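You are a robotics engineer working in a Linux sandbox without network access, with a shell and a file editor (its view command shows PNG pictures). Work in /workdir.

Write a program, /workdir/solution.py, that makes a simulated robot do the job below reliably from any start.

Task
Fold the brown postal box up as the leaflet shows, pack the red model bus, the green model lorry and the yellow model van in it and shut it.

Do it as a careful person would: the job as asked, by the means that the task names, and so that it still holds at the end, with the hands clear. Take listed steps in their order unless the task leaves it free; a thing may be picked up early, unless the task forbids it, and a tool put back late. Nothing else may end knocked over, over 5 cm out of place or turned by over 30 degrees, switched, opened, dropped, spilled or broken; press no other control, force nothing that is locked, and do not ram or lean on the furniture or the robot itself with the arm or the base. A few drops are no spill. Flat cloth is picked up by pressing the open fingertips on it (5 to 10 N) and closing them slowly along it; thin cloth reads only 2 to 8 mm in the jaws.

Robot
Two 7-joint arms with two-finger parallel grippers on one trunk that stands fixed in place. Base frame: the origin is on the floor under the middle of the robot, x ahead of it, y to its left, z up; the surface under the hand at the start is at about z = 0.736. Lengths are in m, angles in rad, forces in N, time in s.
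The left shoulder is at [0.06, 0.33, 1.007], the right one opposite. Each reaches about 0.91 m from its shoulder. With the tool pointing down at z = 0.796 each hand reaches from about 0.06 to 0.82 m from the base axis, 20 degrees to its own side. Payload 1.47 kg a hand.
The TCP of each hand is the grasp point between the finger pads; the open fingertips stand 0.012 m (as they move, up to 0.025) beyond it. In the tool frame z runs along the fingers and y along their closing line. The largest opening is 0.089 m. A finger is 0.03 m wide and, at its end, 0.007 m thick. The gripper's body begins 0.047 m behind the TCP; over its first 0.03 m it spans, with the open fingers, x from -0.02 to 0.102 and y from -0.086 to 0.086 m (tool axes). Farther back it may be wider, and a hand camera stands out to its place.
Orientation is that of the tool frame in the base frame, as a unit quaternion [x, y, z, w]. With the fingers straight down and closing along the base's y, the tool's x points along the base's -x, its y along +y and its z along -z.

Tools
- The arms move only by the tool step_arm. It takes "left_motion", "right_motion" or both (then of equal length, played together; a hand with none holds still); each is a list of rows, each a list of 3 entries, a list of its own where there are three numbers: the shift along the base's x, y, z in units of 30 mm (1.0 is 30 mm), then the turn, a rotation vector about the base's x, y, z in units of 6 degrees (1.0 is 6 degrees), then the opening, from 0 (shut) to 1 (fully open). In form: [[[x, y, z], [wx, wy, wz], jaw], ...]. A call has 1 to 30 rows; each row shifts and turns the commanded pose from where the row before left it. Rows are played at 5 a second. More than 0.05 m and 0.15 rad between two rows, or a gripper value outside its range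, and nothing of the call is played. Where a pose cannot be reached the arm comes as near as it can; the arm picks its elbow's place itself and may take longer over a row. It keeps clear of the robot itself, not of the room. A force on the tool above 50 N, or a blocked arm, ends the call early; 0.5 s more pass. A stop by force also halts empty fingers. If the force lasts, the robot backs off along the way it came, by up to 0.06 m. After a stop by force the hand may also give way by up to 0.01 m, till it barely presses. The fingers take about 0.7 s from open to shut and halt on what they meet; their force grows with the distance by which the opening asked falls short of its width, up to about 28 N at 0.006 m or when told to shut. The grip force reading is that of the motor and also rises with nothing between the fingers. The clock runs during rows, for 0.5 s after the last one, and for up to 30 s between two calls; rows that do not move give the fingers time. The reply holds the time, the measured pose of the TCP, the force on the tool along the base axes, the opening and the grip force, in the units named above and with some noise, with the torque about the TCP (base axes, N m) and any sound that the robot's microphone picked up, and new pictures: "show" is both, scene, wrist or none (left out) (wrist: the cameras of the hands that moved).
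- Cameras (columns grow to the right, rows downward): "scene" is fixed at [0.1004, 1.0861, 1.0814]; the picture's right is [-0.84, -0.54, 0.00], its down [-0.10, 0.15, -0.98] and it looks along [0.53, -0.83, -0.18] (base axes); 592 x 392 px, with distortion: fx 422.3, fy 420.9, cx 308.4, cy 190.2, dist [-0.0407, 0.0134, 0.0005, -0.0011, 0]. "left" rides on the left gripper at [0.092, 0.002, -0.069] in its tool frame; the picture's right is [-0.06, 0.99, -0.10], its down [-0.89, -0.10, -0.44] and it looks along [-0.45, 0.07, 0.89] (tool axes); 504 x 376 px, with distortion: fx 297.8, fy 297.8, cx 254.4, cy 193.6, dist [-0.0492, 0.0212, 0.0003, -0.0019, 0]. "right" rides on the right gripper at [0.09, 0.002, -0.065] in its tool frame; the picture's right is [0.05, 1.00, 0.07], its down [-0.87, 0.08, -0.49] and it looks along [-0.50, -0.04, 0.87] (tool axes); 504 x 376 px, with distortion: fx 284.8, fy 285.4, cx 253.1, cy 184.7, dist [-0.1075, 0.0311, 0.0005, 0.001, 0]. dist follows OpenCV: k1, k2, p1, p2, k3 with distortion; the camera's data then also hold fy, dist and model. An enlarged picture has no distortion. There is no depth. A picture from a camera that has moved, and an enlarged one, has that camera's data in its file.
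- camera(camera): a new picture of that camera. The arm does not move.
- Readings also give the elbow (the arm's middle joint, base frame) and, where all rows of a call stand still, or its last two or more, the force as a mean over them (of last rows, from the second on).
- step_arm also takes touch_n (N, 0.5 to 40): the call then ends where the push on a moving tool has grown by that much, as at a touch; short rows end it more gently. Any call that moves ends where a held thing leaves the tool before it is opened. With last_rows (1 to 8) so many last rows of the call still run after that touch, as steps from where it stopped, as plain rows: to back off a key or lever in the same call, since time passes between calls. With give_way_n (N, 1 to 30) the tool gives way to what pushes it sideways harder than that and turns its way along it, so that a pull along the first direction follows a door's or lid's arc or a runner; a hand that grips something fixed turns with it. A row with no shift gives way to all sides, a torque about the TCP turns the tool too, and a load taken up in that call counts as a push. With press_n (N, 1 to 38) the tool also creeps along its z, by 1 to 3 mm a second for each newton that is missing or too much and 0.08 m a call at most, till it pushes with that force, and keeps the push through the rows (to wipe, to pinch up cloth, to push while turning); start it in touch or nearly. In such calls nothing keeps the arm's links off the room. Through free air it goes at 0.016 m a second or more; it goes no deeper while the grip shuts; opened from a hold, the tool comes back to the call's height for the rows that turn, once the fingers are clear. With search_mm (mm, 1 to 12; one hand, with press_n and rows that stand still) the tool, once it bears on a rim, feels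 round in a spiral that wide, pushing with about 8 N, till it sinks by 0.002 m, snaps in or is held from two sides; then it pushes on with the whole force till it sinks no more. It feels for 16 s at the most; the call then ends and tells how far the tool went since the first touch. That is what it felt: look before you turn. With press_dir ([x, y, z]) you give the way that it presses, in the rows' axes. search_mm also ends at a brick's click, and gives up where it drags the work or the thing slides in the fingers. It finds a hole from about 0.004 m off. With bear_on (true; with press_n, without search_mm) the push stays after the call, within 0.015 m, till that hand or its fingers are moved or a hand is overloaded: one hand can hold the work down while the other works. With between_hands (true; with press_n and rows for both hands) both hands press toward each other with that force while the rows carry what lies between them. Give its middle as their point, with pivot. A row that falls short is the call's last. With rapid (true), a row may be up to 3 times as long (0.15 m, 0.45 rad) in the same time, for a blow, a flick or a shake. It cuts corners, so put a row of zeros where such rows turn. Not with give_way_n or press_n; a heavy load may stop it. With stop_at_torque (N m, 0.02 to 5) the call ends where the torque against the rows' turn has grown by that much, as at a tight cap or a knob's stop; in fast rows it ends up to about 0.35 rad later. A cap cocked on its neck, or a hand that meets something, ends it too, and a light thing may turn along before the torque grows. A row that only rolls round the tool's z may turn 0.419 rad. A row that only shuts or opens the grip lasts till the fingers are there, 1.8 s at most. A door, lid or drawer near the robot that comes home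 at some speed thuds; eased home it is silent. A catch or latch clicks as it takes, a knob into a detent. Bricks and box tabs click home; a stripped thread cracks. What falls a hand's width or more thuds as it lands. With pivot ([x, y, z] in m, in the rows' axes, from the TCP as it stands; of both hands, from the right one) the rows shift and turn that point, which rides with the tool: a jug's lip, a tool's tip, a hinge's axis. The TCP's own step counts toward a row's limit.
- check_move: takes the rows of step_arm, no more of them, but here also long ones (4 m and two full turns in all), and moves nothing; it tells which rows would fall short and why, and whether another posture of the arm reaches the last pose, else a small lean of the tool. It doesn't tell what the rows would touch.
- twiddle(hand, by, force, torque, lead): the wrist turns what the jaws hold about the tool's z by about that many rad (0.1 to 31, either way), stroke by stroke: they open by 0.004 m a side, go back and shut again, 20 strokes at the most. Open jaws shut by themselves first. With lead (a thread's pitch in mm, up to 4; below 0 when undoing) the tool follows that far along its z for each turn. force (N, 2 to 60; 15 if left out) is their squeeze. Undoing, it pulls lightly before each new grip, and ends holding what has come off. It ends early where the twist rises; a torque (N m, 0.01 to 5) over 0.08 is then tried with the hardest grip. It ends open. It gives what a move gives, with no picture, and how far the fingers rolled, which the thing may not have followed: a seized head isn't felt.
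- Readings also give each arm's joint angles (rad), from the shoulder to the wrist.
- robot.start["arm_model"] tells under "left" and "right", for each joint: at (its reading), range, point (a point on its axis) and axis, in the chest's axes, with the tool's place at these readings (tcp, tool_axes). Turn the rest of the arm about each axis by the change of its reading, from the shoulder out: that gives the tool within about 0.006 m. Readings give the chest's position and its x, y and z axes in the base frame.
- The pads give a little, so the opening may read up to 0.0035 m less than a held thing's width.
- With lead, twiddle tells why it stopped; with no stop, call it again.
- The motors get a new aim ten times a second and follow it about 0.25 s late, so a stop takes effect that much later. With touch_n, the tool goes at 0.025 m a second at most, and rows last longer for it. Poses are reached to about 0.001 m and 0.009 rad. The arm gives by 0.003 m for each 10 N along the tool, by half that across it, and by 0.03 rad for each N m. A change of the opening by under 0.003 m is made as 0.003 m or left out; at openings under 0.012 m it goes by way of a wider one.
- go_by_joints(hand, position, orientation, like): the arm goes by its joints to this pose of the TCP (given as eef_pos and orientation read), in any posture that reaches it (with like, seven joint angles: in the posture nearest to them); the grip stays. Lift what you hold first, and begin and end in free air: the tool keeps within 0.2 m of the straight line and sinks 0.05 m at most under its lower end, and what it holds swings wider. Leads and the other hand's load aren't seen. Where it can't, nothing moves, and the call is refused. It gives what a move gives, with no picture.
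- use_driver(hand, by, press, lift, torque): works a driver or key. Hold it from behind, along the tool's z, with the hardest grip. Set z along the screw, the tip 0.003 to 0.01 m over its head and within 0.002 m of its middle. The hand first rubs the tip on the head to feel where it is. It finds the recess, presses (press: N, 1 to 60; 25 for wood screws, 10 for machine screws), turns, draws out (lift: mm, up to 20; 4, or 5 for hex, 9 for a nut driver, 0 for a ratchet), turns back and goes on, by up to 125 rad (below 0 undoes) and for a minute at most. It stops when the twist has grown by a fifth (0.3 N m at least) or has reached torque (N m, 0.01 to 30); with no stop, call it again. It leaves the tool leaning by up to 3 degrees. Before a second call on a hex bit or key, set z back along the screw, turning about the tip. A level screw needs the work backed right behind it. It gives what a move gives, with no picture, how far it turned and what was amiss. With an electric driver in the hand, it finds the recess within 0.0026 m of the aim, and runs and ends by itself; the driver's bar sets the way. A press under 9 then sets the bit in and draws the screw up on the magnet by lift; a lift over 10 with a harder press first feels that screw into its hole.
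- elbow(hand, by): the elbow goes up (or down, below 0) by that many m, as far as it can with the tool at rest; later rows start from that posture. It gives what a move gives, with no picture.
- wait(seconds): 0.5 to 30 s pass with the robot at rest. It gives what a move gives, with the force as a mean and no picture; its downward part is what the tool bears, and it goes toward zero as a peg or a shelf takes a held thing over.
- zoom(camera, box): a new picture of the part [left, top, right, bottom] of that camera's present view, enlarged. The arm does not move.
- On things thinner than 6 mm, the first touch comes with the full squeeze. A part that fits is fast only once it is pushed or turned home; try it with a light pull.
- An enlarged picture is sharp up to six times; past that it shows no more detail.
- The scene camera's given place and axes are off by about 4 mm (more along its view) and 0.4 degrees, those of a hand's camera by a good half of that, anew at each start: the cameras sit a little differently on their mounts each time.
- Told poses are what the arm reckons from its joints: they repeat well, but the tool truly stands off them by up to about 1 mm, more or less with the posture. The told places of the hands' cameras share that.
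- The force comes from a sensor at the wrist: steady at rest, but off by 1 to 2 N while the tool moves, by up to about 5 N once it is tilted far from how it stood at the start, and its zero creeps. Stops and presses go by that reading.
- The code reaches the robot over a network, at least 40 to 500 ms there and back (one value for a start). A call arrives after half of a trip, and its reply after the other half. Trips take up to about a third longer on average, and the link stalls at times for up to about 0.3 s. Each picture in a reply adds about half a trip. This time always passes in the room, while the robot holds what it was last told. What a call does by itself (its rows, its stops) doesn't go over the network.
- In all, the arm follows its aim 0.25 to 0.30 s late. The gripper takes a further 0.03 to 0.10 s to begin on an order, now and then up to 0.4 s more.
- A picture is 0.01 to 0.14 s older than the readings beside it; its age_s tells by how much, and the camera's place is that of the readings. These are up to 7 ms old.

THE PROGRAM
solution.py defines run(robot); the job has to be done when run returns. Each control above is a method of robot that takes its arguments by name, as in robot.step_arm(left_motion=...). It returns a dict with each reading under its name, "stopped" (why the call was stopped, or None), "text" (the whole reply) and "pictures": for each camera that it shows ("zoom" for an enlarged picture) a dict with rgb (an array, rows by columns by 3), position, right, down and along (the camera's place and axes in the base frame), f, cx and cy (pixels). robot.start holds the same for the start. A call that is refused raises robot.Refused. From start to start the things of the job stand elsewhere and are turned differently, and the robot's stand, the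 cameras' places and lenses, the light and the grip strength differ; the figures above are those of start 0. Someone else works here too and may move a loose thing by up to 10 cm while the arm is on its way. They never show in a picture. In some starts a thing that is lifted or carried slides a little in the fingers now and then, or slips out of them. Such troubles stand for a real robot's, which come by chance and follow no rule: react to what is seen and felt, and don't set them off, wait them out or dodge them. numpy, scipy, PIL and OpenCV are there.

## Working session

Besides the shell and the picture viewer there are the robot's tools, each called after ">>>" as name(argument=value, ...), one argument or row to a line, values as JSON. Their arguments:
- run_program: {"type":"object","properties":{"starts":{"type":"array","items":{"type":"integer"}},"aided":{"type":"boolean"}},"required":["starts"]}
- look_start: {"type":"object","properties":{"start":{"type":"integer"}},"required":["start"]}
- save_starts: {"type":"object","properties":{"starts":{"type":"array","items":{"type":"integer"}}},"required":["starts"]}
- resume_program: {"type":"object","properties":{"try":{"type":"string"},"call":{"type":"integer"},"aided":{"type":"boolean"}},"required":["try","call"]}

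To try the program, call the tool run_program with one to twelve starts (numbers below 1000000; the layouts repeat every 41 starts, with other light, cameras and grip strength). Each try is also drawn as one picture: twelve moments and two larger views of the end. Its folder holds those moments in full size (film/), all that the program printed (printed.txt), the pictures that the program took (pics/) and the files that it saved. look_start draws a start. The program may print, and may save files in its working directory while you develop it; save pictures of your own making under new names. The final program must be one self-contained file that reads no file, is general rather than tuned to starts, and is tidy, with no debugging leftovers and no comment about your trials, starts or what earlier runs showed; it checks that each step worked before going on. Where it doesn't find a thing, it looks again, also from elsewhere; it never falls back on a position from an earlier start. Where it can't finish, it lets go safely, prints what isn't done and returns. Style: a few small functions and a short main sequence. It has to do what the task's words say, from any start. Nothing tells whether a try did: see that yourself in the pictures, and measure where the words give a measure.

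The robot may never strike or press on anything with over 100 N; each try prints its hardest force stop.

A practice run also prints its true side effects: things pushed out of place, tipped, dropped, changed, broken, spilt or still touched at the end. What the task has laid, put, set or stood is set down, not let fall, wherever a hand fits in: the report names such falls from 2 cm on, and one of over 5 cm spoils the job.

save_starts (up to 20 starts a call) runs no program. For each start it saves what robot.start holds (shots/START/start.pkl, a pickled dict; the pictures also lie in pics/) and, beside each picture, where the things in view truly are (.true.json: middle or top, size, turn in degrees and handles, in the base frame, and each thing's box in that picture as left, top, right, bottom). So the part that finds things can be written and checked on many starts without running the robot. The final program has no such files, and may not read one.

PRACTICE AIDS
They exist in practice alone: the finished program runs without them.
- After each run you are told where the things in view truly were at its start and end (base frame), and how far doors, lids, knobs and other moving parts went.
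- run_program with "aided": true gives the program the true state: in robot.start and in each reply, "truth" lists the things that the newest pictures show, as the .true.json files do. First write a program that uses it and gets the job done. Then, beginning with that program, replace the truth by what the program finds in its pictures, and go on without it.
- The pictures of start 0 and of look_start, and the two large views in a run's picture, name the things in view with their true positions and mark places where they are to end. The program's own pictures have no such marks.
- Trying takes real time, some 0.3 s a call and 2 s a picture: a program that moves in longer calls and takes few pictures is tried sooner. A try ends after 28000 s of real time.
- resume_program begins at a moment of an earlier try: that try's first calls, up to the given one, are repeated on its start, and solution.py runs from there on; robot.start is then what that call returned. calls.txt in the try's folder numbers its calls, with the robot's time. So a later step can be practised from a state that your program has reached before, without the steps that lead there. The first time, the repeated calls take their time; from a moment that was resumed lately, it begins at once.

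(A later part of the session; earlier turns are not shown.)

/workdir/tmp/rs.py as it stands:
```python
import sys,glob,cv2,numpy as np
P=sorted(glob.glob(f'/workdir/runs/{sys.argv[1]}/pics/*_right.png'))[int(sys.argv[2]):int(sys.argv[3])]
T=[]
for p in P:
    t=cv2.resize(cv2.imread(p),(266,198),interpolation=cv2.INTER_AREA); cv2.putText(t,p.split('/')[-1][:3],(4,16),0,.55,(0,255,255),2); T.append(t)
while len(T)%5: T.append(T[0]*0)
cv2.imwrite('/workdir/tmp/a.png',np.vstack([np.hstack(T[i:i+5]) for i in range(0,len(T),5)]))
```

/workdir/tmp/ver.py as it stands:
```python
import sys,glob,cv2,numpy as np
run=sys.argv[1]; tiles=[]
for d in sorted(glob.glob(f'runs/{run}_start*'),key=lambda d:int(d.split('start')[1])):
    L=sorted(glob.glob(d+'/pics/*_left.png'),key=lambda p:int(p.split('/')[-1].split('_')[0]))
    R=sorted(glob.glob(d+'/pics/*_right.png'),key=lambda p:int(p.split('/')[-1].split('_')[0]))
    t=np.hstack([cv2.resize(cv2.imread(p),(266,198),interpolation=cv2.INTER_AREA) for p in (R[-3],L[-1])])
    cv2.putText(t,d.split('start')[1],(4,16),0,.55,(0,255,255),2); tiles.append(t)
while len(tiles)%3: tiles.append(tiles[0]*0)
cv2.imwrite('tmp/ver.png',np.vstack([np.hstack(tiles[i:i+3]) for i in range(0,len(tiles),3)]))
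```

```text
truly, at the start (base frame, m): brown postal box middle [0.572, 0.149, 0.747], turned -91.0 degrees; red model bus middle [0.661, -0.153, 0.765], turned -123.0 degrees; brown postal box inside top [0.573, 0.149, 0.748], turned -91.0 degrees; green model lorry middle [0.547, -0.069, 0.764], turned -135.0 degrees; yellow model van middle [0.622, -0.097, 0.765], turned -63.0 degrees; light tent light switch middle [0.532, -0.418, 0.849], turned to -10.0 degrees (shut -10.0, open 10.0); model board middle [0.607, -0.118, 0.75], turned 53.0 degrees; brown postal box right front ear middle [0.473, 0.038, 0.747], turned to -0.0 degrees (shut 90.0, open 0.0); brown postal box left front ear middle [0.476, 0.262, 0.747], turned to -0.0 degrees (shut 90.0, open 0.0); brown postal box wall top middle [0.446, 0.151, 0.747], turned to -0.0 degrees (shut 90.0, open 0.0); brown postal box front wall middle [0.474, 0.15, 0.747], turned to -0.0 degrees (shut 90.0, open 0.0); brown postal box inner wall middle [0.417, 0.151, 0.747], turned to -0.0 degrees (shut 90.0, open 0.0); brown postal box right side middle [0.57, 0.037, 0.747], turned to -0.0 degrees (shut 90.0, open 0.0); brown postal box left side middle [0.573, 0.261, 0.747], turned to -0.0 degrees (shut 90.0, open 0.0); brown postal box left back ear middle [0.67, 0.26, 0.747], turned to 0.0 degrees (shut 90.0, open 0.0); brown postal box back wall middle [0.669, 0.148, 0.747], turned to -0.0 degrees (shut 90.0, open 0.0)
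truly, at the end (base frame, m): brown postal box right lid wing middle [0.45, 0.06, 0.778], turned to 97.7 degrees (shut 90.0, open 0.0); brown postal box left lid wing middle [0.449, 0.218, 0.778], turned to 99.5 degrees (shut 90.0, open 0.0); brown postal box right side middle [0.446, 0.053, 0.772], turned to 89.5 degrees (shut 90.0, open 0.0); brown postal box left side middle [0.445, 0.226, 0.772], turned to 89.8 degrees (shut 90.0, open 0.0); brown postal box lid middle [0.452, 0.14, 0.797], turned to 92.9 degrees (shut 90.0, open 0.0); brown postal box back wall middle [0.518, 0.14, 0.772], turned to 87.6 degrees (shut 90.0, open 0.0); brown postal box wall top middle [0.377, 0.139, 0.798], turned to 86.3 degrees (shut 90.0, open 0.0); brown postal box lid flap middle [0.385, 0.139, 0.776], turned to 86.9 degrees (shut 90.0, open 0.0); brown postal box inner wall middle [0.381, 0.139, 0.773], turned to 92.9 degrees (shut 90.0, open 0.0); brown postal box front wall middle [0.373, 0.139, 0.772], turned to 89.4 degrees (shut 90.0, open 0.0); model board middle [0.607, -0.118, 0.75], turned 53.0 degrees
truly, parts that move: light tent light switch turns from -10 (shut) to 10 (open) degrees: -10 at the start, -10 to -10 on the way, -10 at the end; brown postal box right front ear turns from 90 (shut) to 0 (open) degrees: -0 at the start, -32.6 to 158.5 on the way, 89.6 at the end; brown postal box left front ear turns from 90 (shut) to 0 (open) degrees: -0 at the start, -29.2 to 159.7 on the way, 89.6 at the end; brown postal box wall top turns from 90 (shut) to 0 (open) degrees: -0 at the start, -0.7 to 87.5 on the way, 86.3 at the end; brown postal box front wall turns from 90 (shut) to 0 (open) degrees: -0 at the start, -0 to 90.6 on the way, 89.4 at the end;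 brown postal box inner wall turns from 90 (shut) to 0 (open) degrees: -0 at the start, -1.1 to 144.6 on the way, 92.9 at the end; brown postal box right side turns from 90 (shut) to 0 (open) degrees: -0 at the start, -0 to 148 on the way, 89.5 at the end; brown postal box left side turns from 90 (shut) to 0 (open) degrees: -0 at the start, -0 to 147.2 on the way, 89.8 at the end

start 5018: the program ran to its end; ended at 956 s after 400 calls; force stops 0; side effects: none; picture: runs/067_start5018/film.png
truly, at the start (base frame, m): brown postal box middle [0.466, 0.165, 0.75], turned -75.0 degrees; red model bus middle [0.493, -0.156, 0.769], turned -4.0 degrees; brown postal box inside top [0.468, 0.165, 0.752], turned -75.0 degrees; green model lorry middle [0.506, -0.108, 0.77], turned -27.0 degrees; yellow model van middle [0.486, -0.034, 0.769], turned -24.0 degrees; brown postal box left side middle [0.437, 0.273, 0.75], turned to -0.0 degrees (shut 90.0, open 0.0); brown postal box front wall middle [0.372, 0.14, 0.75], turned to -0.0 degrees (shut 90.0, open 0.0); brown postal box left front ear middle [0.343, 0.248, 0.75], turned to -0.0 degrees (shut 90.0, open 0.0); brown postal box wall top middle [0.344, 0.133, 0.75], turned to -0.0 degrees (shut 90.0, open 0.0); brown postal box inner wall middle [0.317, 0.125, 0.75], turned to -0.0 degrees (shut 90.0, open 0.0); brown postal box back wall middle [0.56, 0.19, 0.75], turned to -0.0 degrees (shut 90.0, open 0.0); brown postal box left back ear middle [0.531, 0.298, 0.75], turned to 0.0 degrees (shut 90.0, open 0.0); light tent light switch middle [0.504, -0.388, 0.851], turned to -10.0 degrees (shut -10.0, open 10.0); model board middle [0.497, -0.102, 0.753], turned 177.0 degrees;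 brown postal box right side middle [0.495, 0.057, 0.75], turned to -0.0 degrees (shut 90.0, open 0.0); brown postal box right front ear middle [0.401, 0.032, 0.75], turned to -0.0 degrees (shut 90.0, open 0.0)
truly, at the end (base frame, m): brown postal box left lid wing middle [0.427, 0.232, 0.78], turned to 97.1 degrees (shut 90.0, open 0.0); brown postal box right lid wing middle [0.427, 0.073, 0.78], turned to 97.6 degrees (shut 90.0, open 0.0); brown postal box left side middle [0.425, 0.239, 0.776], turned to 89.4 degrees (shut 90.0, open 0.0); brown postal box right side middle [0.425, 0.066, 0.776], turned to 89.4 degrees (shut 90.0, open 0.0); brown postal box lid middle [0.43, 0.152, 0.799], turned to 91.8 degrees (shut 90.0, open 0.0); brown postal box back wall middle [0.496, 0.152, 0.776], turned to 90.0 degrees (shut 90.0, open 0.0); brown postal box wall top middle [0.356, 0.152, 0.801], turned to 86.2 degrees (shut 90.0, open 0.0); brown postal box lid flap middle [0.363, 0.152, 0.776], turned to 88.4 degrees (shut 90.0, open 0.0); brown postal box inner wall middle [0.36, 0.152, 0.777], turned to 93.0 degrees (shut 90.0, open 0.0); brown postal box front wall middle [0.353, 0.152, 0.776], turned to 89.4 degrees (shut 90.0, open 0.0); model board middle [0.497, -0.102, 0.753], turned 177.0 degrees
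truly, parts that move: brown postal box left side turns from 90 (shut) to 0 (open) degrees: -0 at the start, -0 to 147 on the way, 89.4 at the end; brown postal box front wall turns from 90 (shut) to 0 (open) degrees: -0 at the start, -0 to 90.6 on the way, 89.4 at the end; brown postal box left front ear turns from 90 (shut) to 0 (open) degrees: -0 at the start, -28.6 to 158.5 on the way, 89.6 at the end; brown postal box wall top turns from 90 (shut) to 0 (open) degrees: -0 at the start, -1.8 to 87.4 on the way, 86.2 at the end; brown postal box inner wall turns from 90 (shut) to 0 (open) degrees: -0 at the start, -0 to 145.4 on the way, 93 at the end; brown postal box back wall turns from 90 (shut) to 0 (open) degrees: -0 at the start, -0.1 to 90.5 on the way, 90 at the end; brown postal box left back ear turns from 90 (shut) to 0 (open) degrees: 0 at the start, -28.5 to 159 on the way, 89.6 at the end; light tent light switch turns from -10 (shut) to 10 (open) degrees: -10 at the start, -10 to -10 on the way, -10 at the end

start 5019: the program ran to its end; ended at 1004 s after 467 calls; force stops 0; side effects: none; picture: runs/067_start5019/film.png
truly, at the start (base frame, m): brown postal box middle [0.419, 0.15, 0.741], turned -79.0 degrees; red model bus middle [0.42, -0.1, 0.759], turned -74.0 degrees; brown postal box inside top [0.42, 0.15, 0.743], turned -79.0 degrees; green model lorry middle [0.472, -0.079, 0.759], turned -74.0 degrees; yellow model van middle [0.521, -0.061, 0.76], turned 94.0 degrees; light tent light switch middle [0.464, -0.423, 0.845], turned to -10.0 degrees (shut -10.0, open 10.0); model board middle [0.473, -0.087, 0.744], turned 106.0 degrees; brown postal box left side middle [0.397, 0.26, 0.741], turned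 to -0.0 degrees (shut 90.0, open 0.0); brown postal box back wall middle [0.514, 0.168, 0.741], turned to -0.0 degrees (shut 90.0, open 0.0); brown postal box left back ear middle [0.492, 0.278, 0.741], turned to 0.0 degrees (shut 90.0, open 0.0); brown postal box front wall middle [0.323, 0.131, 0.741], turned to -0.0 degrees (shut 90.0, open 0.0); brown postal box left front ear middle [0.302, 0.241, 0.741], turned to -0.0 degrees (shut 90.0, open 0.0); brown postal box wall top middle [0.295, 0.126, 0.741], turned to -0.0 degrees (shut 90.0, open 0.0); brown postal box right side middle [0.44, 0.04, 0.741], turned to -0.0 degrees (shut 90.0, open 0.0); brown postal box right front ear middle [0.344, 0.021, 0.741], turned to -0.0 degrees (shut 90.0, open 0.0); brown postal box inner wall middle [0.267, 0.12, 0.741], turned to -0.0 degrees (shut 90.0, open 0.0)
truly, at the end (base frame, m): brown postal box right lid wing middle [0.423, 0.074, 0.773], turned to 95.9 degrees (shut 90.0, open 0.0); brown postal box left lid wing middle [0.418, 0.234, 0.773], turned to 97.7 degrees (shut 90.0, open 0.0); brown postal box right side middle [0.419, 0.067, 0.767], turned to 89.4 degrees (shut 90.0, open 0.0); brown postal box left side middle [0.413, 0.241, 0.767], turned to 89.5 degrees (shut 90.0, open 0.0); brown postal box lid middle [0.423, 0.154, 0.792], turned to 92.8 degrees (shut 90.0, open 0.0); brown postal box back wall middle [0.489, 0.157, 0.767], turned to 87.6 degrees (shut 90.0, open 0.0); brown postal box wall top middle [0.348, 0.152, 0.793], turned to 86.2 degrees (shut 90.0, open 0.0); brown postal box lid flap middle [0.356, 0.152, 0.77], turned to 86.9 degrees (shut 90.0, open 0.0); model board middle [0.473, -0.087, 0.744], turned 106.0 degrees;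 brown postal box inner wall middle [0.352, 0.152, 0.768], turned to 93.0 degrees (shut 90.0, open 0.0); brown postal box front wall middle [0.345, 0.152, 0.767], turned to 89.4 degrees (shut 90.0, open 0.0); postal box leaflet middle [0.711, 0.596, 0.872], turned -86.0 degrees; small yellow t-shirt middle [0.498, 0.653, 0.77], its own corners (two of the hem, then the upper outer ends) [[0.446, 0.632, 0.741], [0.453, 0.695, 0.741], [0.472, 0.746, 0.741], [0.544, 0.639, 0.741]], the middle of its top edge [0.482, 0.703, 0.773], 21% lying open
truly, parts that move: light tent light switch turns from -10 (shut) to 10 (open) degrees: -10 at the start, -10 to -10 on the way, -10 at the end; brown postal box left side turns from 90 (shut) to 0 (open) degrees: -0 at the start, -0 to 147.4 on the way, 89.5 at the end; brown postal box back wall turns from 90 (shut) to 0 (open) degrees: -0 at the start, -0.3 to 90.5 on the way, 87.6 at the end; brown postal box left back ear turns from 90 (shut) to 0 (open) degrees: 0 at the start, -29.9 to 159.1 on the way, 89.4 at the end; brown postal box front wall turns from 90 (shut) to 0 (open) degrees: -0 at the start, -0 to 90.6 on the way, 89.4 at the end; brown postal box left front ear turns from 90 (shut) to 0 (open) degrees: -0 at the start, -29.9 to 159.3 on the way, 89.6 at the end; brown postal box wall top turns from 90 (shut) to 0 (open) degrees: -0 at the start, -1.9 to 87.5 on the way, 86.2 at the end; brown postal box right side turns from 90 (shut) to 0 (open) degrees: -0 at the start, -0 to 151.4 on the way, 89.4 at the end
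A step was broken off: the bus has slipped out.

start 5020: the program ran to its end; ended at 923 s after 408 calls; force stops 0; side effects: none; picture: runs/067_start5020/film.png
truly, at the start (base frame, m): brown postal box middle [0.518, 0.186, 0.738], turned -166.0 degrees; red model bus middle [0.503, -0.198, 0.756], turned 57.0 degrees; brown postal box inside top [0.518, 0.184, 0.74], turned -166.0 degrees; green model lorry middle [0.42, -0.098, 0.757], turned -90.0 degrees; yellow model van middle [0.457, -0.149, 0.757], turned -132.0 degrees; brown postal box front wall middle [0.494, 0.28, 0.738], turned to -0.0 degrees (shut 90.0, open 0.0); brown postal box wall top middle [0.487, 0.308, 0.738], turned to -0.0 degrees (shut 90.0, open 0.0); brown postal box inner wall middle [0.48, 0.336, 0.738], turned to -0.0 degrees (shut 90.0, open 0.0); brown postal box right front ear middle [0.385, 0.253, 0.738], turned to -0.0 degrees (shut 90.0, open 0.0); brown postal box right side middle [0.409, 0.158, 0.738], turned to -0.0 degrees (shut 90.0, open 0.0); brown postal box left front ear middle [0.602, 0.308, 0.738], turned to -0.0 degrees (shut 90.0, open 0.0); model board middle [0.442, -0.164, 0.741], turned -140.0 degrees; brown postal box left side middle [0.627, 0.214, 0.738], turned to -0.0 degrees (shut 90.0, open 0.0); brown postal box back wall middle [0.542, 0.092, 0.738], turned to -0.0 degrees (shut 90.0, open 0.0); brown postal box right back ear middle [0.433, 0.064, 0.738], turned to 0.0 degrees (shut 90.0, open 0.0); brown postal box right lid wing middle [0.467, -0.026, 0.738], turned to 0.0 degrees (shut 90.0, open 0.0)
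truly, at the end (base frame, m): brown postal box right lid wing middle [0.395, 0.043, 0.769], turned to 95.8 degrees (shut 90.0, open 0.0); brown postal box left lid wing middle [0.395, 0.201, 0.769], turned to 100.9 degrees (shut 90.0, open 0.0); brown postal box right side middle [0.391, 0.036, 0.764], turned to 89.5 degrees (shut 90.0, open 0.0); brown postal box left side middle [0.391, 0.21, 0.764], turned to 89.7 degrees (shut 90.0, open 0.0); brown postal box lid middle [0.398, 0.123, 0.788], turned to 93.0 degrees (shut 90.0, open 0.0); brown postal box back wall middle [0.464, 0.123, 0.764], turned to 87.6 degrees (shut 90.0, open 0.0); brown postal box wall top middle [0.322, 0.123, 0.789], turned to 85.8 degrees (shut 90.0, open 0.0); brown postal box lid flap middle [0.331, 0.123, 0.767], turned to 86.7 degrees (shut 90.0, open 0.0); brown postal box inner wall middle [0.326, 0.123, 0.764], turned to 93.4 degrees (shut 90.0, open 0.0); brown postal box front wall middle [0.319, 0.123, 0.764], turned to 89.5 degrees (shut 90.0, open 0.0); model board middle [0.442, -0.164, 0.741], turned -140.0 degrees
truly, parts that move: brown postal box front wall turns from 90 (shut) to 0 (open) degrees: -0 at the start, -0 to 90.6 on the way, 89.5 at the end; brown postal box wall top turns from 90 (shut) to 0 (open) degrees: -0 at the start, -0.8 to 87.1 on the way, 85.8 at the end; brown postal box inner wall turns from 90 (shut) to 0 (open) degrees: -0 at the start, -0 to 143 on the way, 93.4 at the end; brown postal box right front ear turns from 90 (shut) to 0 (open) degrees: -0 at the start, -35.1 to 158.7 on the way, 89.6 at the end; brown postal box right side turns from 90 (shut) to 0 (open) degrees: -0 at the start, -0 to 148.5 on the way, 89.5 at the end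; brown postal box left front ear turns from 90 (shut) to 0 (open) degrees: -0 at the start, -28.8 to 160 on the way, 89.6 at the end; brown postal box left side turns from 90 (shut) to 0 (open) degrees: -0 at the start, -0 to 147.1 on the way, 89.7 at the end; brown postal box back wall turns from 90 (shut) to 0 (open) degrees: -0 at the start, -0.5 to 90.5 on the way, 87.6 at the end

start 5023: the program ran to its end; ended at 1019 s after 402 calls; force stops 0; side effects: none; picture: runs/067_start5023/film.png
truly, at the start (base frame, m): brown postal box middle [0.402, 0.159, 0.751], turned -75.0 degrees; red model bus middle [0.424, -0.084, 0.768], turned -173.0 degrees; brown postal box inside top [0.404, 0.16, 0.752], turned -75.0 degrees; green model lorry middle [0.415, -0.141, 0.769], turned 160.0 degrees; yellow model van middle [0.374, -0.218, 0.769], turned -127.0 degrees; model board middle [0.407, -0.157, 0.753], turned -7.0 degrees; brown postal box back wall middle [0.496, 0.184, 0.751], turned to -0.0 degrees (shut 90.0, open 0.0); brown postal box left side middle [0.374, 0.268, 0.751], turned to -0.0 degrees (shut 90.0, open 0.0); brown postal box left back ear middle [0.467, 0.292, 0.751], turned to 0.0 degrees (shut 90.0, open 0.0); brown postal box front wall middle [0.308, 0.134, 0.751], turned to -0.0 degrees (shut 90.0, open 0.0); brown postal box right side middle [0.431, 0.051, 0.751], turned to -0.0 degrees (shut 90.0, open 0.0); brown postal box right back ear middle [0.524, 0.076, 0.751], turned to 0.0 degrees (shut 90.0, open 0.0); brown postal box lid middle [0.585, 0.207, 0.751], turned to 0.0 degrees (shut 90.0, open 0.0); brown postal box right front ear middle [0.337, 0.026, 0.751], turned to -0.0 degrees (shut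 90.0, open 0.0); brown postal box left lid wing middle [0.562, 0.306, 0.751], turned to 0.0 degrees (shut 90.0, open 0.0); brown postal box right lid wing middle [0.614, 0.11, 0.751], turned to 0.0 degrees (shut 90.0, open 0.0)
truly, at the end (base frame, m): brown postal box left lid wing middle [0.375, 0.187, 0.78], turned to 100.6 degrees (shut 90.0, open 0.0); brown postal box right lid wing middle [0.374, 0.028, 0.78], turned to 96.6 degrees (shut 90.0, open 0.0); brown postal box left side middle [0.372, 0.195, 0.776], turned to 89.7 degrees (shut 90.0, open 0.0); brown postal box right side middle [0.371, 0.021, 0.776], turned to 89.5 degrees (shut 90.0, open 0.0); brown postal box lid middle [0.377, 0.108, 0.799], turned to 92.6 degrees (shut 90.0, open 0.0); brown postal box back wall middle [0.443, 0.108, 0.776], turned to 89.7 degrees (shut 90.0, open 0.0); brown postal box wall top middle [0.303, 0.109, 0.802], turned to 86.6 degrees (shut 90.0, open 0.0); brown postal box lid flap middle [0.311, 0.109, 0.775], turned to 87.5 degrees (shut 90.0, open 0.0); brown postal box inner wall middle [0.307, 0.109, 0.777], turned to 92.6 degrees (shut 90.0, open 0.0); brown postal box front wall middle [0.3, 0.109, 0.776], turned to 89.4 degrees (shut 90.0, open 0.0); model board middle [0.407, -0.157, 0.753], turned -7.0 degrees
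truly, parts that move: brown postal box back wall turns from 90 (shut) to 0 (open) degrees: -0 at the start, -0.2 to 90.5 on the way, 89.7 at the end; brown postal box left side turns from 90 (shut) to 0 (open) degrees: -0 at the start, -0 to 149.1 on the way, 89.7 at the end; brown postal box left back ear turns from 90 (shut) to 0 (open) degrees: 0 at the start, -37.3 to 159.8 on the way, 89.6 at the end; brown postal box front wall turns from 90 (shut) to 0 (open) degrees: -0 at the start, -0 to 90.6 on the way, 89.4 at the end; brown postal box right side turns from 90 (shut) to 0 (open) degrees: -0 at the start, -0 to 148.3 on the way, 89.5 at the end; brown postal box right back ear turns from 90 (shut) to 0 (open) degrees: 0 at the start, -34 to 158.9 on the way, 89.6 at the end; brown postal box lid turns from 90 (shut) to 0 (open) degrees: 0 at the start, -0.5 to 92.6 on the way, 92.6 at the end; brown postal box right front ear turns from 90 (shut) to 0 (open) degrees: -0 at the start, -34 to 158.6 on the way, 89.6 at the end

start 5031: the program ran to its end; ended at 856 s after 383 calls; force stops 0; side effects: none; picture: runs/067_start5031/film.png
truly, at the start (base frame, m): brown postal box middle [0.437, 0.216, 0.733], turned -89.0 degrees; red model bus middle [0.379, -0.11, 0.752], turned -100.0 degrees; brown postal box inside top [0.439, 0.216, 0.734], turned -89.0 degrees; green model lorry middle [0.45, -0.128, 0.752], turned 63.0 degrees; yellow model van middle [0.333, -0.073, 0.752], turned -106.0 degrees; model board middle [0.38, -0.091, 0.736], turned -119.0 degrees; brown postal box front wall middle [0.34, 0.214, 0.733], turned to -0.0 degrees (shut 90.0, open 0.0); brown postal box right side middle [0.439, 0.104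, 0.733], turned to -0.0 degrees (shut 90.0, open 0.0); brown postal box wall top middle [0.311, 0.214, 0.733], turned to -0.0 degrees (shut 90.0, open 0.0); brown postal box back wall middle [0.534, 0.218, 0.733], turned to -0.0 degrees (shut 90.0, open 0.0); brown postal box right front ear middle [0.341, 0.102, 0.733], turned to -0.0 degrees (shut 90.0, open 0.0); brown postal box left side middle [0.435, 0.328, 0.733], turned to -0.0 degrees (shut 90.0, open 0.0); brown postal box inner wall middle [0.282, 0.213, 0.733], turned to -0.0 degrees (shut 90.0, open 0.0); brown postal box right back ear middle [0.536, 0.106, 0.733], turned to 0.0 degrees (shut 90.0, open 0.0); brown postal box left front ear middle [0.337, 0.326, 0.733], turned to -0.0 degrees (shut 90.0, open 0.0); brown postal box left back ear middle [0.532, 0.33, 0.733], turned to 0.0 degrees (shut 90.0, open 0.0)
truly, at the end (base frame, m): brown postal box left lid wing middle [0.426, 0.235, 0.764], turned to 97.5 degrees (shut 90.0, open 0.0); brown postal box right lid wing middle [0.43, 0.076, 0.764], turned to 97.9 degrees (shut 90.0, open 0.0); brown postal box left side middle [0.422, 0.242, 0.758], turned to 89.5 degrees (shut 90.0, open 0.0); brown postal box right side middle [0.425, 0.068, 0.758], turned to 89.5 degrees (shut 90.0, open 0.0); brown postal box lid middle [0.431, 0.155, 0.783], turned to 93.2 degrees (shut 90.0, open 0.0); brown postal box back wall middle [0.496, 0.157, 0.758], turned to 87.6 degrees (shut 90.0, open 0.0); brown postal box wall top middle [0.355, 0.154, 0.784], turned to 86.7 degrees (shut 90.0, open 0.0); brown postal box lid flap middle [0.363, 0.154, 0.761], turned to 86.5 degrees (shut 90.0, open 0.0); brown postal box inner wall middle [0.359, 0.154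, 0.759], turned to 92.4 degrees (shut 90.0, open 0.0); brown postal box front wall middle [0.352, 0.153, 0.758], turned to 89.4 degrees (shut 90.0, open 0.0); model board middle [0.38, -0.091, 0.736], turned -119.0 degrees; postal box leaflet middle [0.7, 0.61, 0.864], turned -83.0 degrees
truly, parts that move: brown postal box front wall turns from 90 (shut) to 0 (open) degrees: -0 at the start, -0 to 90.6 on the way, 89.4 at the end; brown postal box right side turns from 90 (shut) to 0 (open) degrees: -0 at the start, -0 to 151 on the way, 89.5 at the end; brown postal box wall top turns from 90 (shut) to 0 (open) degrees: -0 at the start, -0 to 88 on the way, 86.7 at the end; brown postal box back wall turns from 90 (shut) to 0 (open) degrees: -0 at the start, -0.5 to 90.5 on the way, 87.6 at the end; brown postal box right front ear turns from 90 (shut) to 0 (open) degrees: -0 at the start, -45 to 160.3 on the way, 89.6 at the end; brown postal box left side turns from 90 (shut) to 0 (open) degrees: -0 at the start, -0 to 147 on the way, 89.5 at the end; brown postal box inner wall turns from 90 (shut) to 0 (open) degrees: -0 at the start, -0 to 142.6 on the way, 92.4 at the end; brown postal box right back ear turns from 90 (shut) to 0 (open) degrees: 0 at the start, -45 to 158.3 on the way, 89.4 at the end

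start 5032: the program ran to its end; ended at 988 s after 422 calls; force stops 0; side effects: none; picture: runs/067_start5032/film.png
truly, at the start (base frame, m): brown postal box middle [0.459, 0.19, 0.747], turned -122.0 degrees; red model bus middle [0.4, -0.073, 0.765], turned -143.0 degrees; brown postal box inside top [0.461, 0.189, 0.748], turned -122.0 degrees; green model lorry middle [0.381, -0.13, 0.764], turned -178.0 degrees; yellow model van middle [0.383, -0.185, 0.765], turned -16.0 degrees; model board middle [0.404, -0.121, 0.749], turned 2.0 degrees; light tent light switch middle [0.473, -0.378, 0.849], turned to -10.0 degrees (shut -10.0, open 10.0); brown postal box left front ear middle [0.435, 0.336, 0.747], turned to -0.0 degrees (shut 90.0, open 0.0); brown postal box left side middle [0.518, 0.285, 0.747], turned to -0.0 degrees (shut 90.0, open 0.0); brown postal box front wall middle [0.376, 0.241, 0.747], turned to -0.0 degrees (shut 90.0, open 0.0); brown postal box wall top middle [0.352, 0.256, 0.747], turned to -0.0 degrees (shut 90.0, open 0.0); brown postal box inner wall middle [0.327, 0.271, 0.747], turned to -0.0 degrees (shut 90.0, open 0.0); brown postal box left back ear middle [0.6, 0.234, 0.747], turned to 0.0 degrees (shut 90.0, open 0.0); brown postal box right back ear middle [0.483, 0.044, 0.747], turned to 0.0 degrees (shut 90.0, open 0.0); brown postal box right lid wing middle [0.57, 0.003, 0.747], turned to 0.0 degrees (shut 90.0, open 0.0); brown postal box back wall middle [0.542, 0.139, 0.747], turned to -0.0 degrees (shut 90.0, open 0.0)
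truly, at the end (base frame, m): brown postal box right lid wing middle [0.416, 0.055, 0.778], turned to 96.5 degrees (shut 90.0, open 0.0); brown postal box left lid wing middle [0.417, 0.215, 0.778], turned to 97.9 degrees (shut 90.0, open 0.0); brown postal box right side middle [0.412, 0.048, 0.772], turned to 89.4 degrees (shut 90.0, open 0.0); brown postal box left side middle [0.413, 0.222, 0.772], turned to 89.8 degrees (shut 90.0, open 0.0); brown postal box lid middle [0.42, 0.135, 0.797], turned to 92.7 degrees (shut 90.0, open 0.0); brown postal box back wall middle [0.485, 0.135, 0.772], turned to 87.6 degrees (shut 90.0, open 0.0); brown postal box wall top middle [0.344, 0.136, 0.798], turned to 85.9 degrees (shut 90.0, open 0.0); brown postal box lid flap middle [0.353, 0.136, 0.776], turned to 87.0 degrees (shut 90.0, open 0.0); brown postal box inner wall middle [0.348, 0.136, 0.773], turned to 93.3 degrees (shut 90.0, open 0.0); brown postal box front wall middle [0.341, 0.136, 0.772], turned to 89.4 degrees (shut 90.0, open 0.0); model board middle [0.404, -0.12, 0.749], turned 2.0 degrees
truly, parts that move: light tent light switch turns from -10 (shut) to 10 (open) degrees: -10 at the start, -10 to -10 on the way, -10 at the end; brown postal box left front ear turns from 90 (shut) to 0 (open) degrees: -0 at the start, -36.1 to 158.6 on the way, 89.6 at the end; brown postal box left side turns from 90 (shut) to 0 (open) degrees: -0 at the start, -0 to 148.8 on the way, 89.8 at the end; brown postal box front wall turns from 90 (shut) to 0 (open) degrees: -0 at the start, -0 to 90.6 on the way, 89.4 at the end; brown postal box wall top turns from 90 (shut) to 0 (open) degrees: -0 at the start, -0.5 to 87 on the way, 85.9 at the end; brown postal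 box inner wall turns from 90 (shut) to 0 (open) degrees: -0 at the start, -0 to 141.9 on the way, 93.3 at the end; brown postal box left back ear turns from 90 (shut) to 0 (open) degrees: 0 at the start, -36.1 to 159.9 on the way, 89.5 at the end; brown postal box right back ear turns from 90 (shut) to 0 (open) degrees: 0 at the start, -48.4 to 161.9 on the way, 89.4 at the end
A step was broken off: the van has slipped out.

start 5037: the program ran to its end; ended at 968 s after 436 calls; force stops 0; side effects: none; picture: runs/067_start5037/film.png
truly, at the start (base frame, m): brown postal box middle [0.495, 0.128, 0.738], turned 60.0 degrees; red model bus middle [0.396, -0.155, 0.756], turned -9.0 degrees; brown postal box inside top [0.494, 0.129, 0.739], turned 60.0 degrees; green model lorry middle [0.313, -0.236, 0.756], turned -132.0 degrees; yellow model van middle [0.355, -0.195, 0.756], turned -51.0 degrees; brown postal box left side middle [0.44, 0.03, 0.738], turned to -0.0 degrees (shut 90.0, open 0.0); brown postal box left back ear middle [0.356, 0.078, 0.738], turned to 0.0 degrees (shut 90.0, open 0.0); brown postal box back wall middle [0.411, 0.176, 0.738], turned to -0.0 degrees (shut 90.0, open 0.0); brown postal box left front ear middle [0.525, -0.018, 0.738], turned to -0.0 degrees (shut 90.0, open 0.0); brown postal box front wall middle [0.58, 0.08, 0.738], turned to -0.0 degrees (shut 90.0, open 0.0); brown postal box wall top middle [0.605, 0.065, 0.738], turned to -0.0 degrees (shut 90.0, open 0.0); model board middle [0.351, -0.199, 0.741], turned -46.0 degrees; brown postal box right side middle [0.551, 0.225, 0.738], turned to -0.0 degrees (shut 90.0, open 0.0); brown postal box inner wall middle [0.63, 0.051,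 0.738], turned to -0.0 degrees (shut 90.0, open 0.0); brown postal box left lid wing middle [0.278, 0.135, 0.738], turned to 0.0 degrees (shut 90.0, open 0.0); brown postal box lid middle [0.331, 0.221, 0.738], turned to 0.0 degrees (shut 90.0, open 0.0)
truly, at the end (base frame, m): brown postal box middle [0.349, 0.09, 0.738], turned -90.0 degrees; brown postal box right lid wing middle [0.354, 0.011, 0.769], turned to 97.1 degrees (shut 90.0, open 0.0); brown postal box left lid wing middle [0.352, 0.17, 0.769], turned to 97.2 degrees (shut 90.0, open 0.0); brown postal box right side middle [0.349, 0.004, 0.763], turned to 89.5 degrees (shut 90.0, open 0.0); brown postal box left side middle [0.348, 0.177, 0.763], turned to 89.5 degrees (shut 90.0, open 0.0); brown postal box lid middle [0.356, 0.09, 0.788], turned to 93.0 degrees (shut 90.0, open 0.0); brown postal box back wall middle [0.421, 0.091, 0.763], turned to 87.6 degrees (shut 90.0, open 0.0); brown postal box wall top middle [0.28, 0.09, 0.789], turned to 85.6 degrees (shut 90.0, open 0.0); brown postal box lid flap middle [0.289, 0.09, 0.766], turned to 86.7 degrees (shut 90.0, open 0.0); brown postal box inner wall middle [0.284, 0.09, 0.764], turned to 93.5 degrees (shut 90.0, open 0.0); brown postal box front wall middle [0.277, 0.09, 0.763], turned to 89.4 degrees (shut 90.0, open 0.0); model board middle [0.352, -0.199, 0.741], turned -46.0 degrees; small yellow t-shirt middle [0.478, 0.566, 0.766], its own corners (two of the hem, then the upper outer ends) [[0.425, 0.546, 0.738], [0.434, 0.609, 0.738], [0.454, 0.66, 0.737], [0.524, 0.551, 0.737]], the middle of its top edge [0.463, 0.616, 0.769], 21% lying open; postal box leaflet middle [0.715, 0.499, 0.869], turned -79.0 degrees
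truly, parts that move: brown postal box left side turns from 90 (shut) to 0 (open) degrees: -0 at the start, -0 to 148.2 on the way, 89.5 at the end; brown postal box left back ear turns from 90 (shut) to 0 (open) degrees: 0 at the start, -33.5 to 159.9 on the way, 89.4 at the end; brown postal box back wall turns from 90 (shut) to 0 (open) degrees: -0 at the start, -0.5 to 90.5 on the way, 87.6 at the end; brown postal box left front ear turns from 90 (shut) to 0 (open) degrees: -0 at the start, -33.6 to 160.5 on the way, 89.6 at the end; brown postal box front wall turns from 90 (shut) to 0 (open) degrees: -0 at the start, -0 to 90.6 on the way, 89.4 at the end; brown postal box wall top turns from 90 (shut) to 0 (open) degrees: -0 at the start, -0.9 to 87 on the way, 85.6 at the end; brown postal box right side turns from 90 (shut) to 0 (open) degrees: -0 at the start, -0 to 150.8 on the way, 89.5 at the end; brown postal box inner wall turns from 90 (shut) to 0 (open) degrees: -0 at the start, -0 to 143.1 on the way, 93.5 at the end

start 5042: the program ran to its end; ended at 862 s after 359 calls; force stops 0; side effects: none; picture: runs/067_start5042/film.png
truly, at the start (base frame, m): brown postal box middle [0.393, 0.163, 0.742], turned -110.0 degrees; red model bus middle [0.36, -0.206, 0.76], turned 175.0 degrees; brown postal box inside top [0.395, 0.162, 0.743], turned -110.0 degrees; green model lorry middle [0.364, -0.084, 0.762], turned -6.0 degrees; yellow model van middle [0.38, -0.147, 0.761], turned 133.0 degrees; brown postal box left side middle [0.432, 0.268, 0.742], turned to -0.0 degrees (shut 90.0, open 0.0); brown postal box back wall middle [0.485, 0.129, 0.742], turned to -0.0 degrees (shut 90.0, open 0.0); model board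 middle [0.363, -0.153, 0.745], turned -20.0 degrees; brown postal box left back ear middle [0.523, 0.234, 0.742], turned to 0.0 degrees (shut 90.0, open 0.0); brown postal box front wall middle [0.302, 0.196, 0.742], turned to -0.0 degrees (shut 90.0, open 0.0); brown postal box left front ear middle [0.341, 0.302, 0.742], turned to -0.0 degrees (shut 90.0, open 0.0); brown postal box wall top middle [0.275, 0.206, 0.742], turned to -0.0 degrees (shut 90.0, open 0.0); brown postal box right side middle [0.354, 0.057, 0.742], turned to -0.0 degrees (shut 90.0, open 0.0); brown postal box inner wall middle [0.248, 0.216, 0.742], turned to -0.0 degrees (shut 90.0, open 0.0); brown postal box right back ear middle [0.445, 0.024, 0.742], turned to 0.0 degrees (shut 90.0, open 0.0); brown postal box lid middle [0.571, 0.097, 0.742], turned to 0.0 degrees (shut 90.0, open 0.0)
truly, at the end (base frame, m): brown postal box right lid wing middle [0.384, 0.051, 0.773], turned to 97.4 degrees (shut 90.0, open 0.0); brown postal box left lid wing middle [0.383, 0.21, 0.773], turned to 97.4 degrees (shut 90.0, open 0.0); brown postal box right side middle [0.38, 0.044, 0.768], turned to 89.5 degrees (shut 90.0, open 0.0); brown postal box left side middle [0.379, 0.218, 0.768], turned to 89.5 degrees (shut 90.0, open 0.0); brown postal box lid middle [0.386, 0.131, 0.792], turned to 93.3 degrees (shut 90.0, open 0.0); brown postal box back wall middle [0.452, 0.131, 0.768], turned to 87.6 degrees (shut 90.0, open 0.0); brown postal box wall top middle [0.311, 0.13, 0.793], turned to 86.2 degrees (shut 90.0, open 0.0); brown postal box lid flap middle [0.319, 0.13, 0.77], turned to 86.4 degrees (shut 90.0, open 0.0); brown postal box inner wall middle [0.315, 0.13, 0.768], turned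 to 93.0 degrees (shut 90.0, open 0.0); brown postal box front wall middle [0.308, 0.13, 0.768], turned to 89.4 degrees (shut 90.0, open 0.0); model board middle [0.363, -0.153, 0.745], turned -20.0 degrees; postal box leaflet middle [0.701, 0.551, 0.873], turned -90.0 degrees; small yellow t-shirt middle [0.485, 0.629, 0.77], its own corners (two of the hem, then the upper outer ends) [[0.432, 0.611, 0.742], [0.442, 0.674, 0.742], [0.464, 0.724, 0.742], [0.53, 0.613, 0.741]], the middle of its top edge [0.471, 0.68, 0.773], 21% lying open
truly, parts that move: brown postal box left side turns from 90 (shut) to 0 (open) degrees: -0 at the start, -0 to 146.8 on the way, 89.5 at the end; brown postal box back wall turns from 90 (shut) to 0 (open) degrees: -0 at the start, -0 to 90.5 on the way, 87.6 at the end; brown postal box left back ear turns from 90 (shut) to 0 (open) degrees: 0 at the start, -27.9 to 161.8 on the way, 89.4 at the end; brown postal box front wall turns from 90 (shut) to 0 (open) degrees: -0 at the start, -0 to 90.6 on the way, 89.4 at the end; brown postal box left front ear turns from 90 (shut) to 0 (open) degrees: -0 at the start, -27.9 to 158.3 on the way, 89.6 at the end; brown postal box wall top turns from 90 (shut) to 0 (open) degrees: -0 at the start, -0.4 to 87.3 on the way, 86.2 at the end; brown postal box right side turns from 90 (shut) to 0 (open) degrees: -0 at the start, -0 to 153.4 on the way, 89.5 at the end; brown postal box inner wall turns from 90 (shut) to 0 (open) degrees: -0 at the start, -0 to 137.5 on the way, 93 at the end
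```

```bash
cd /workdir; python3 tmp/ver.py 067; cmp solution.py runs/067_start5002/solution.py && echo same; python3 tmp/rs.py 067_start5019 -27 -2
```

```text
same
```

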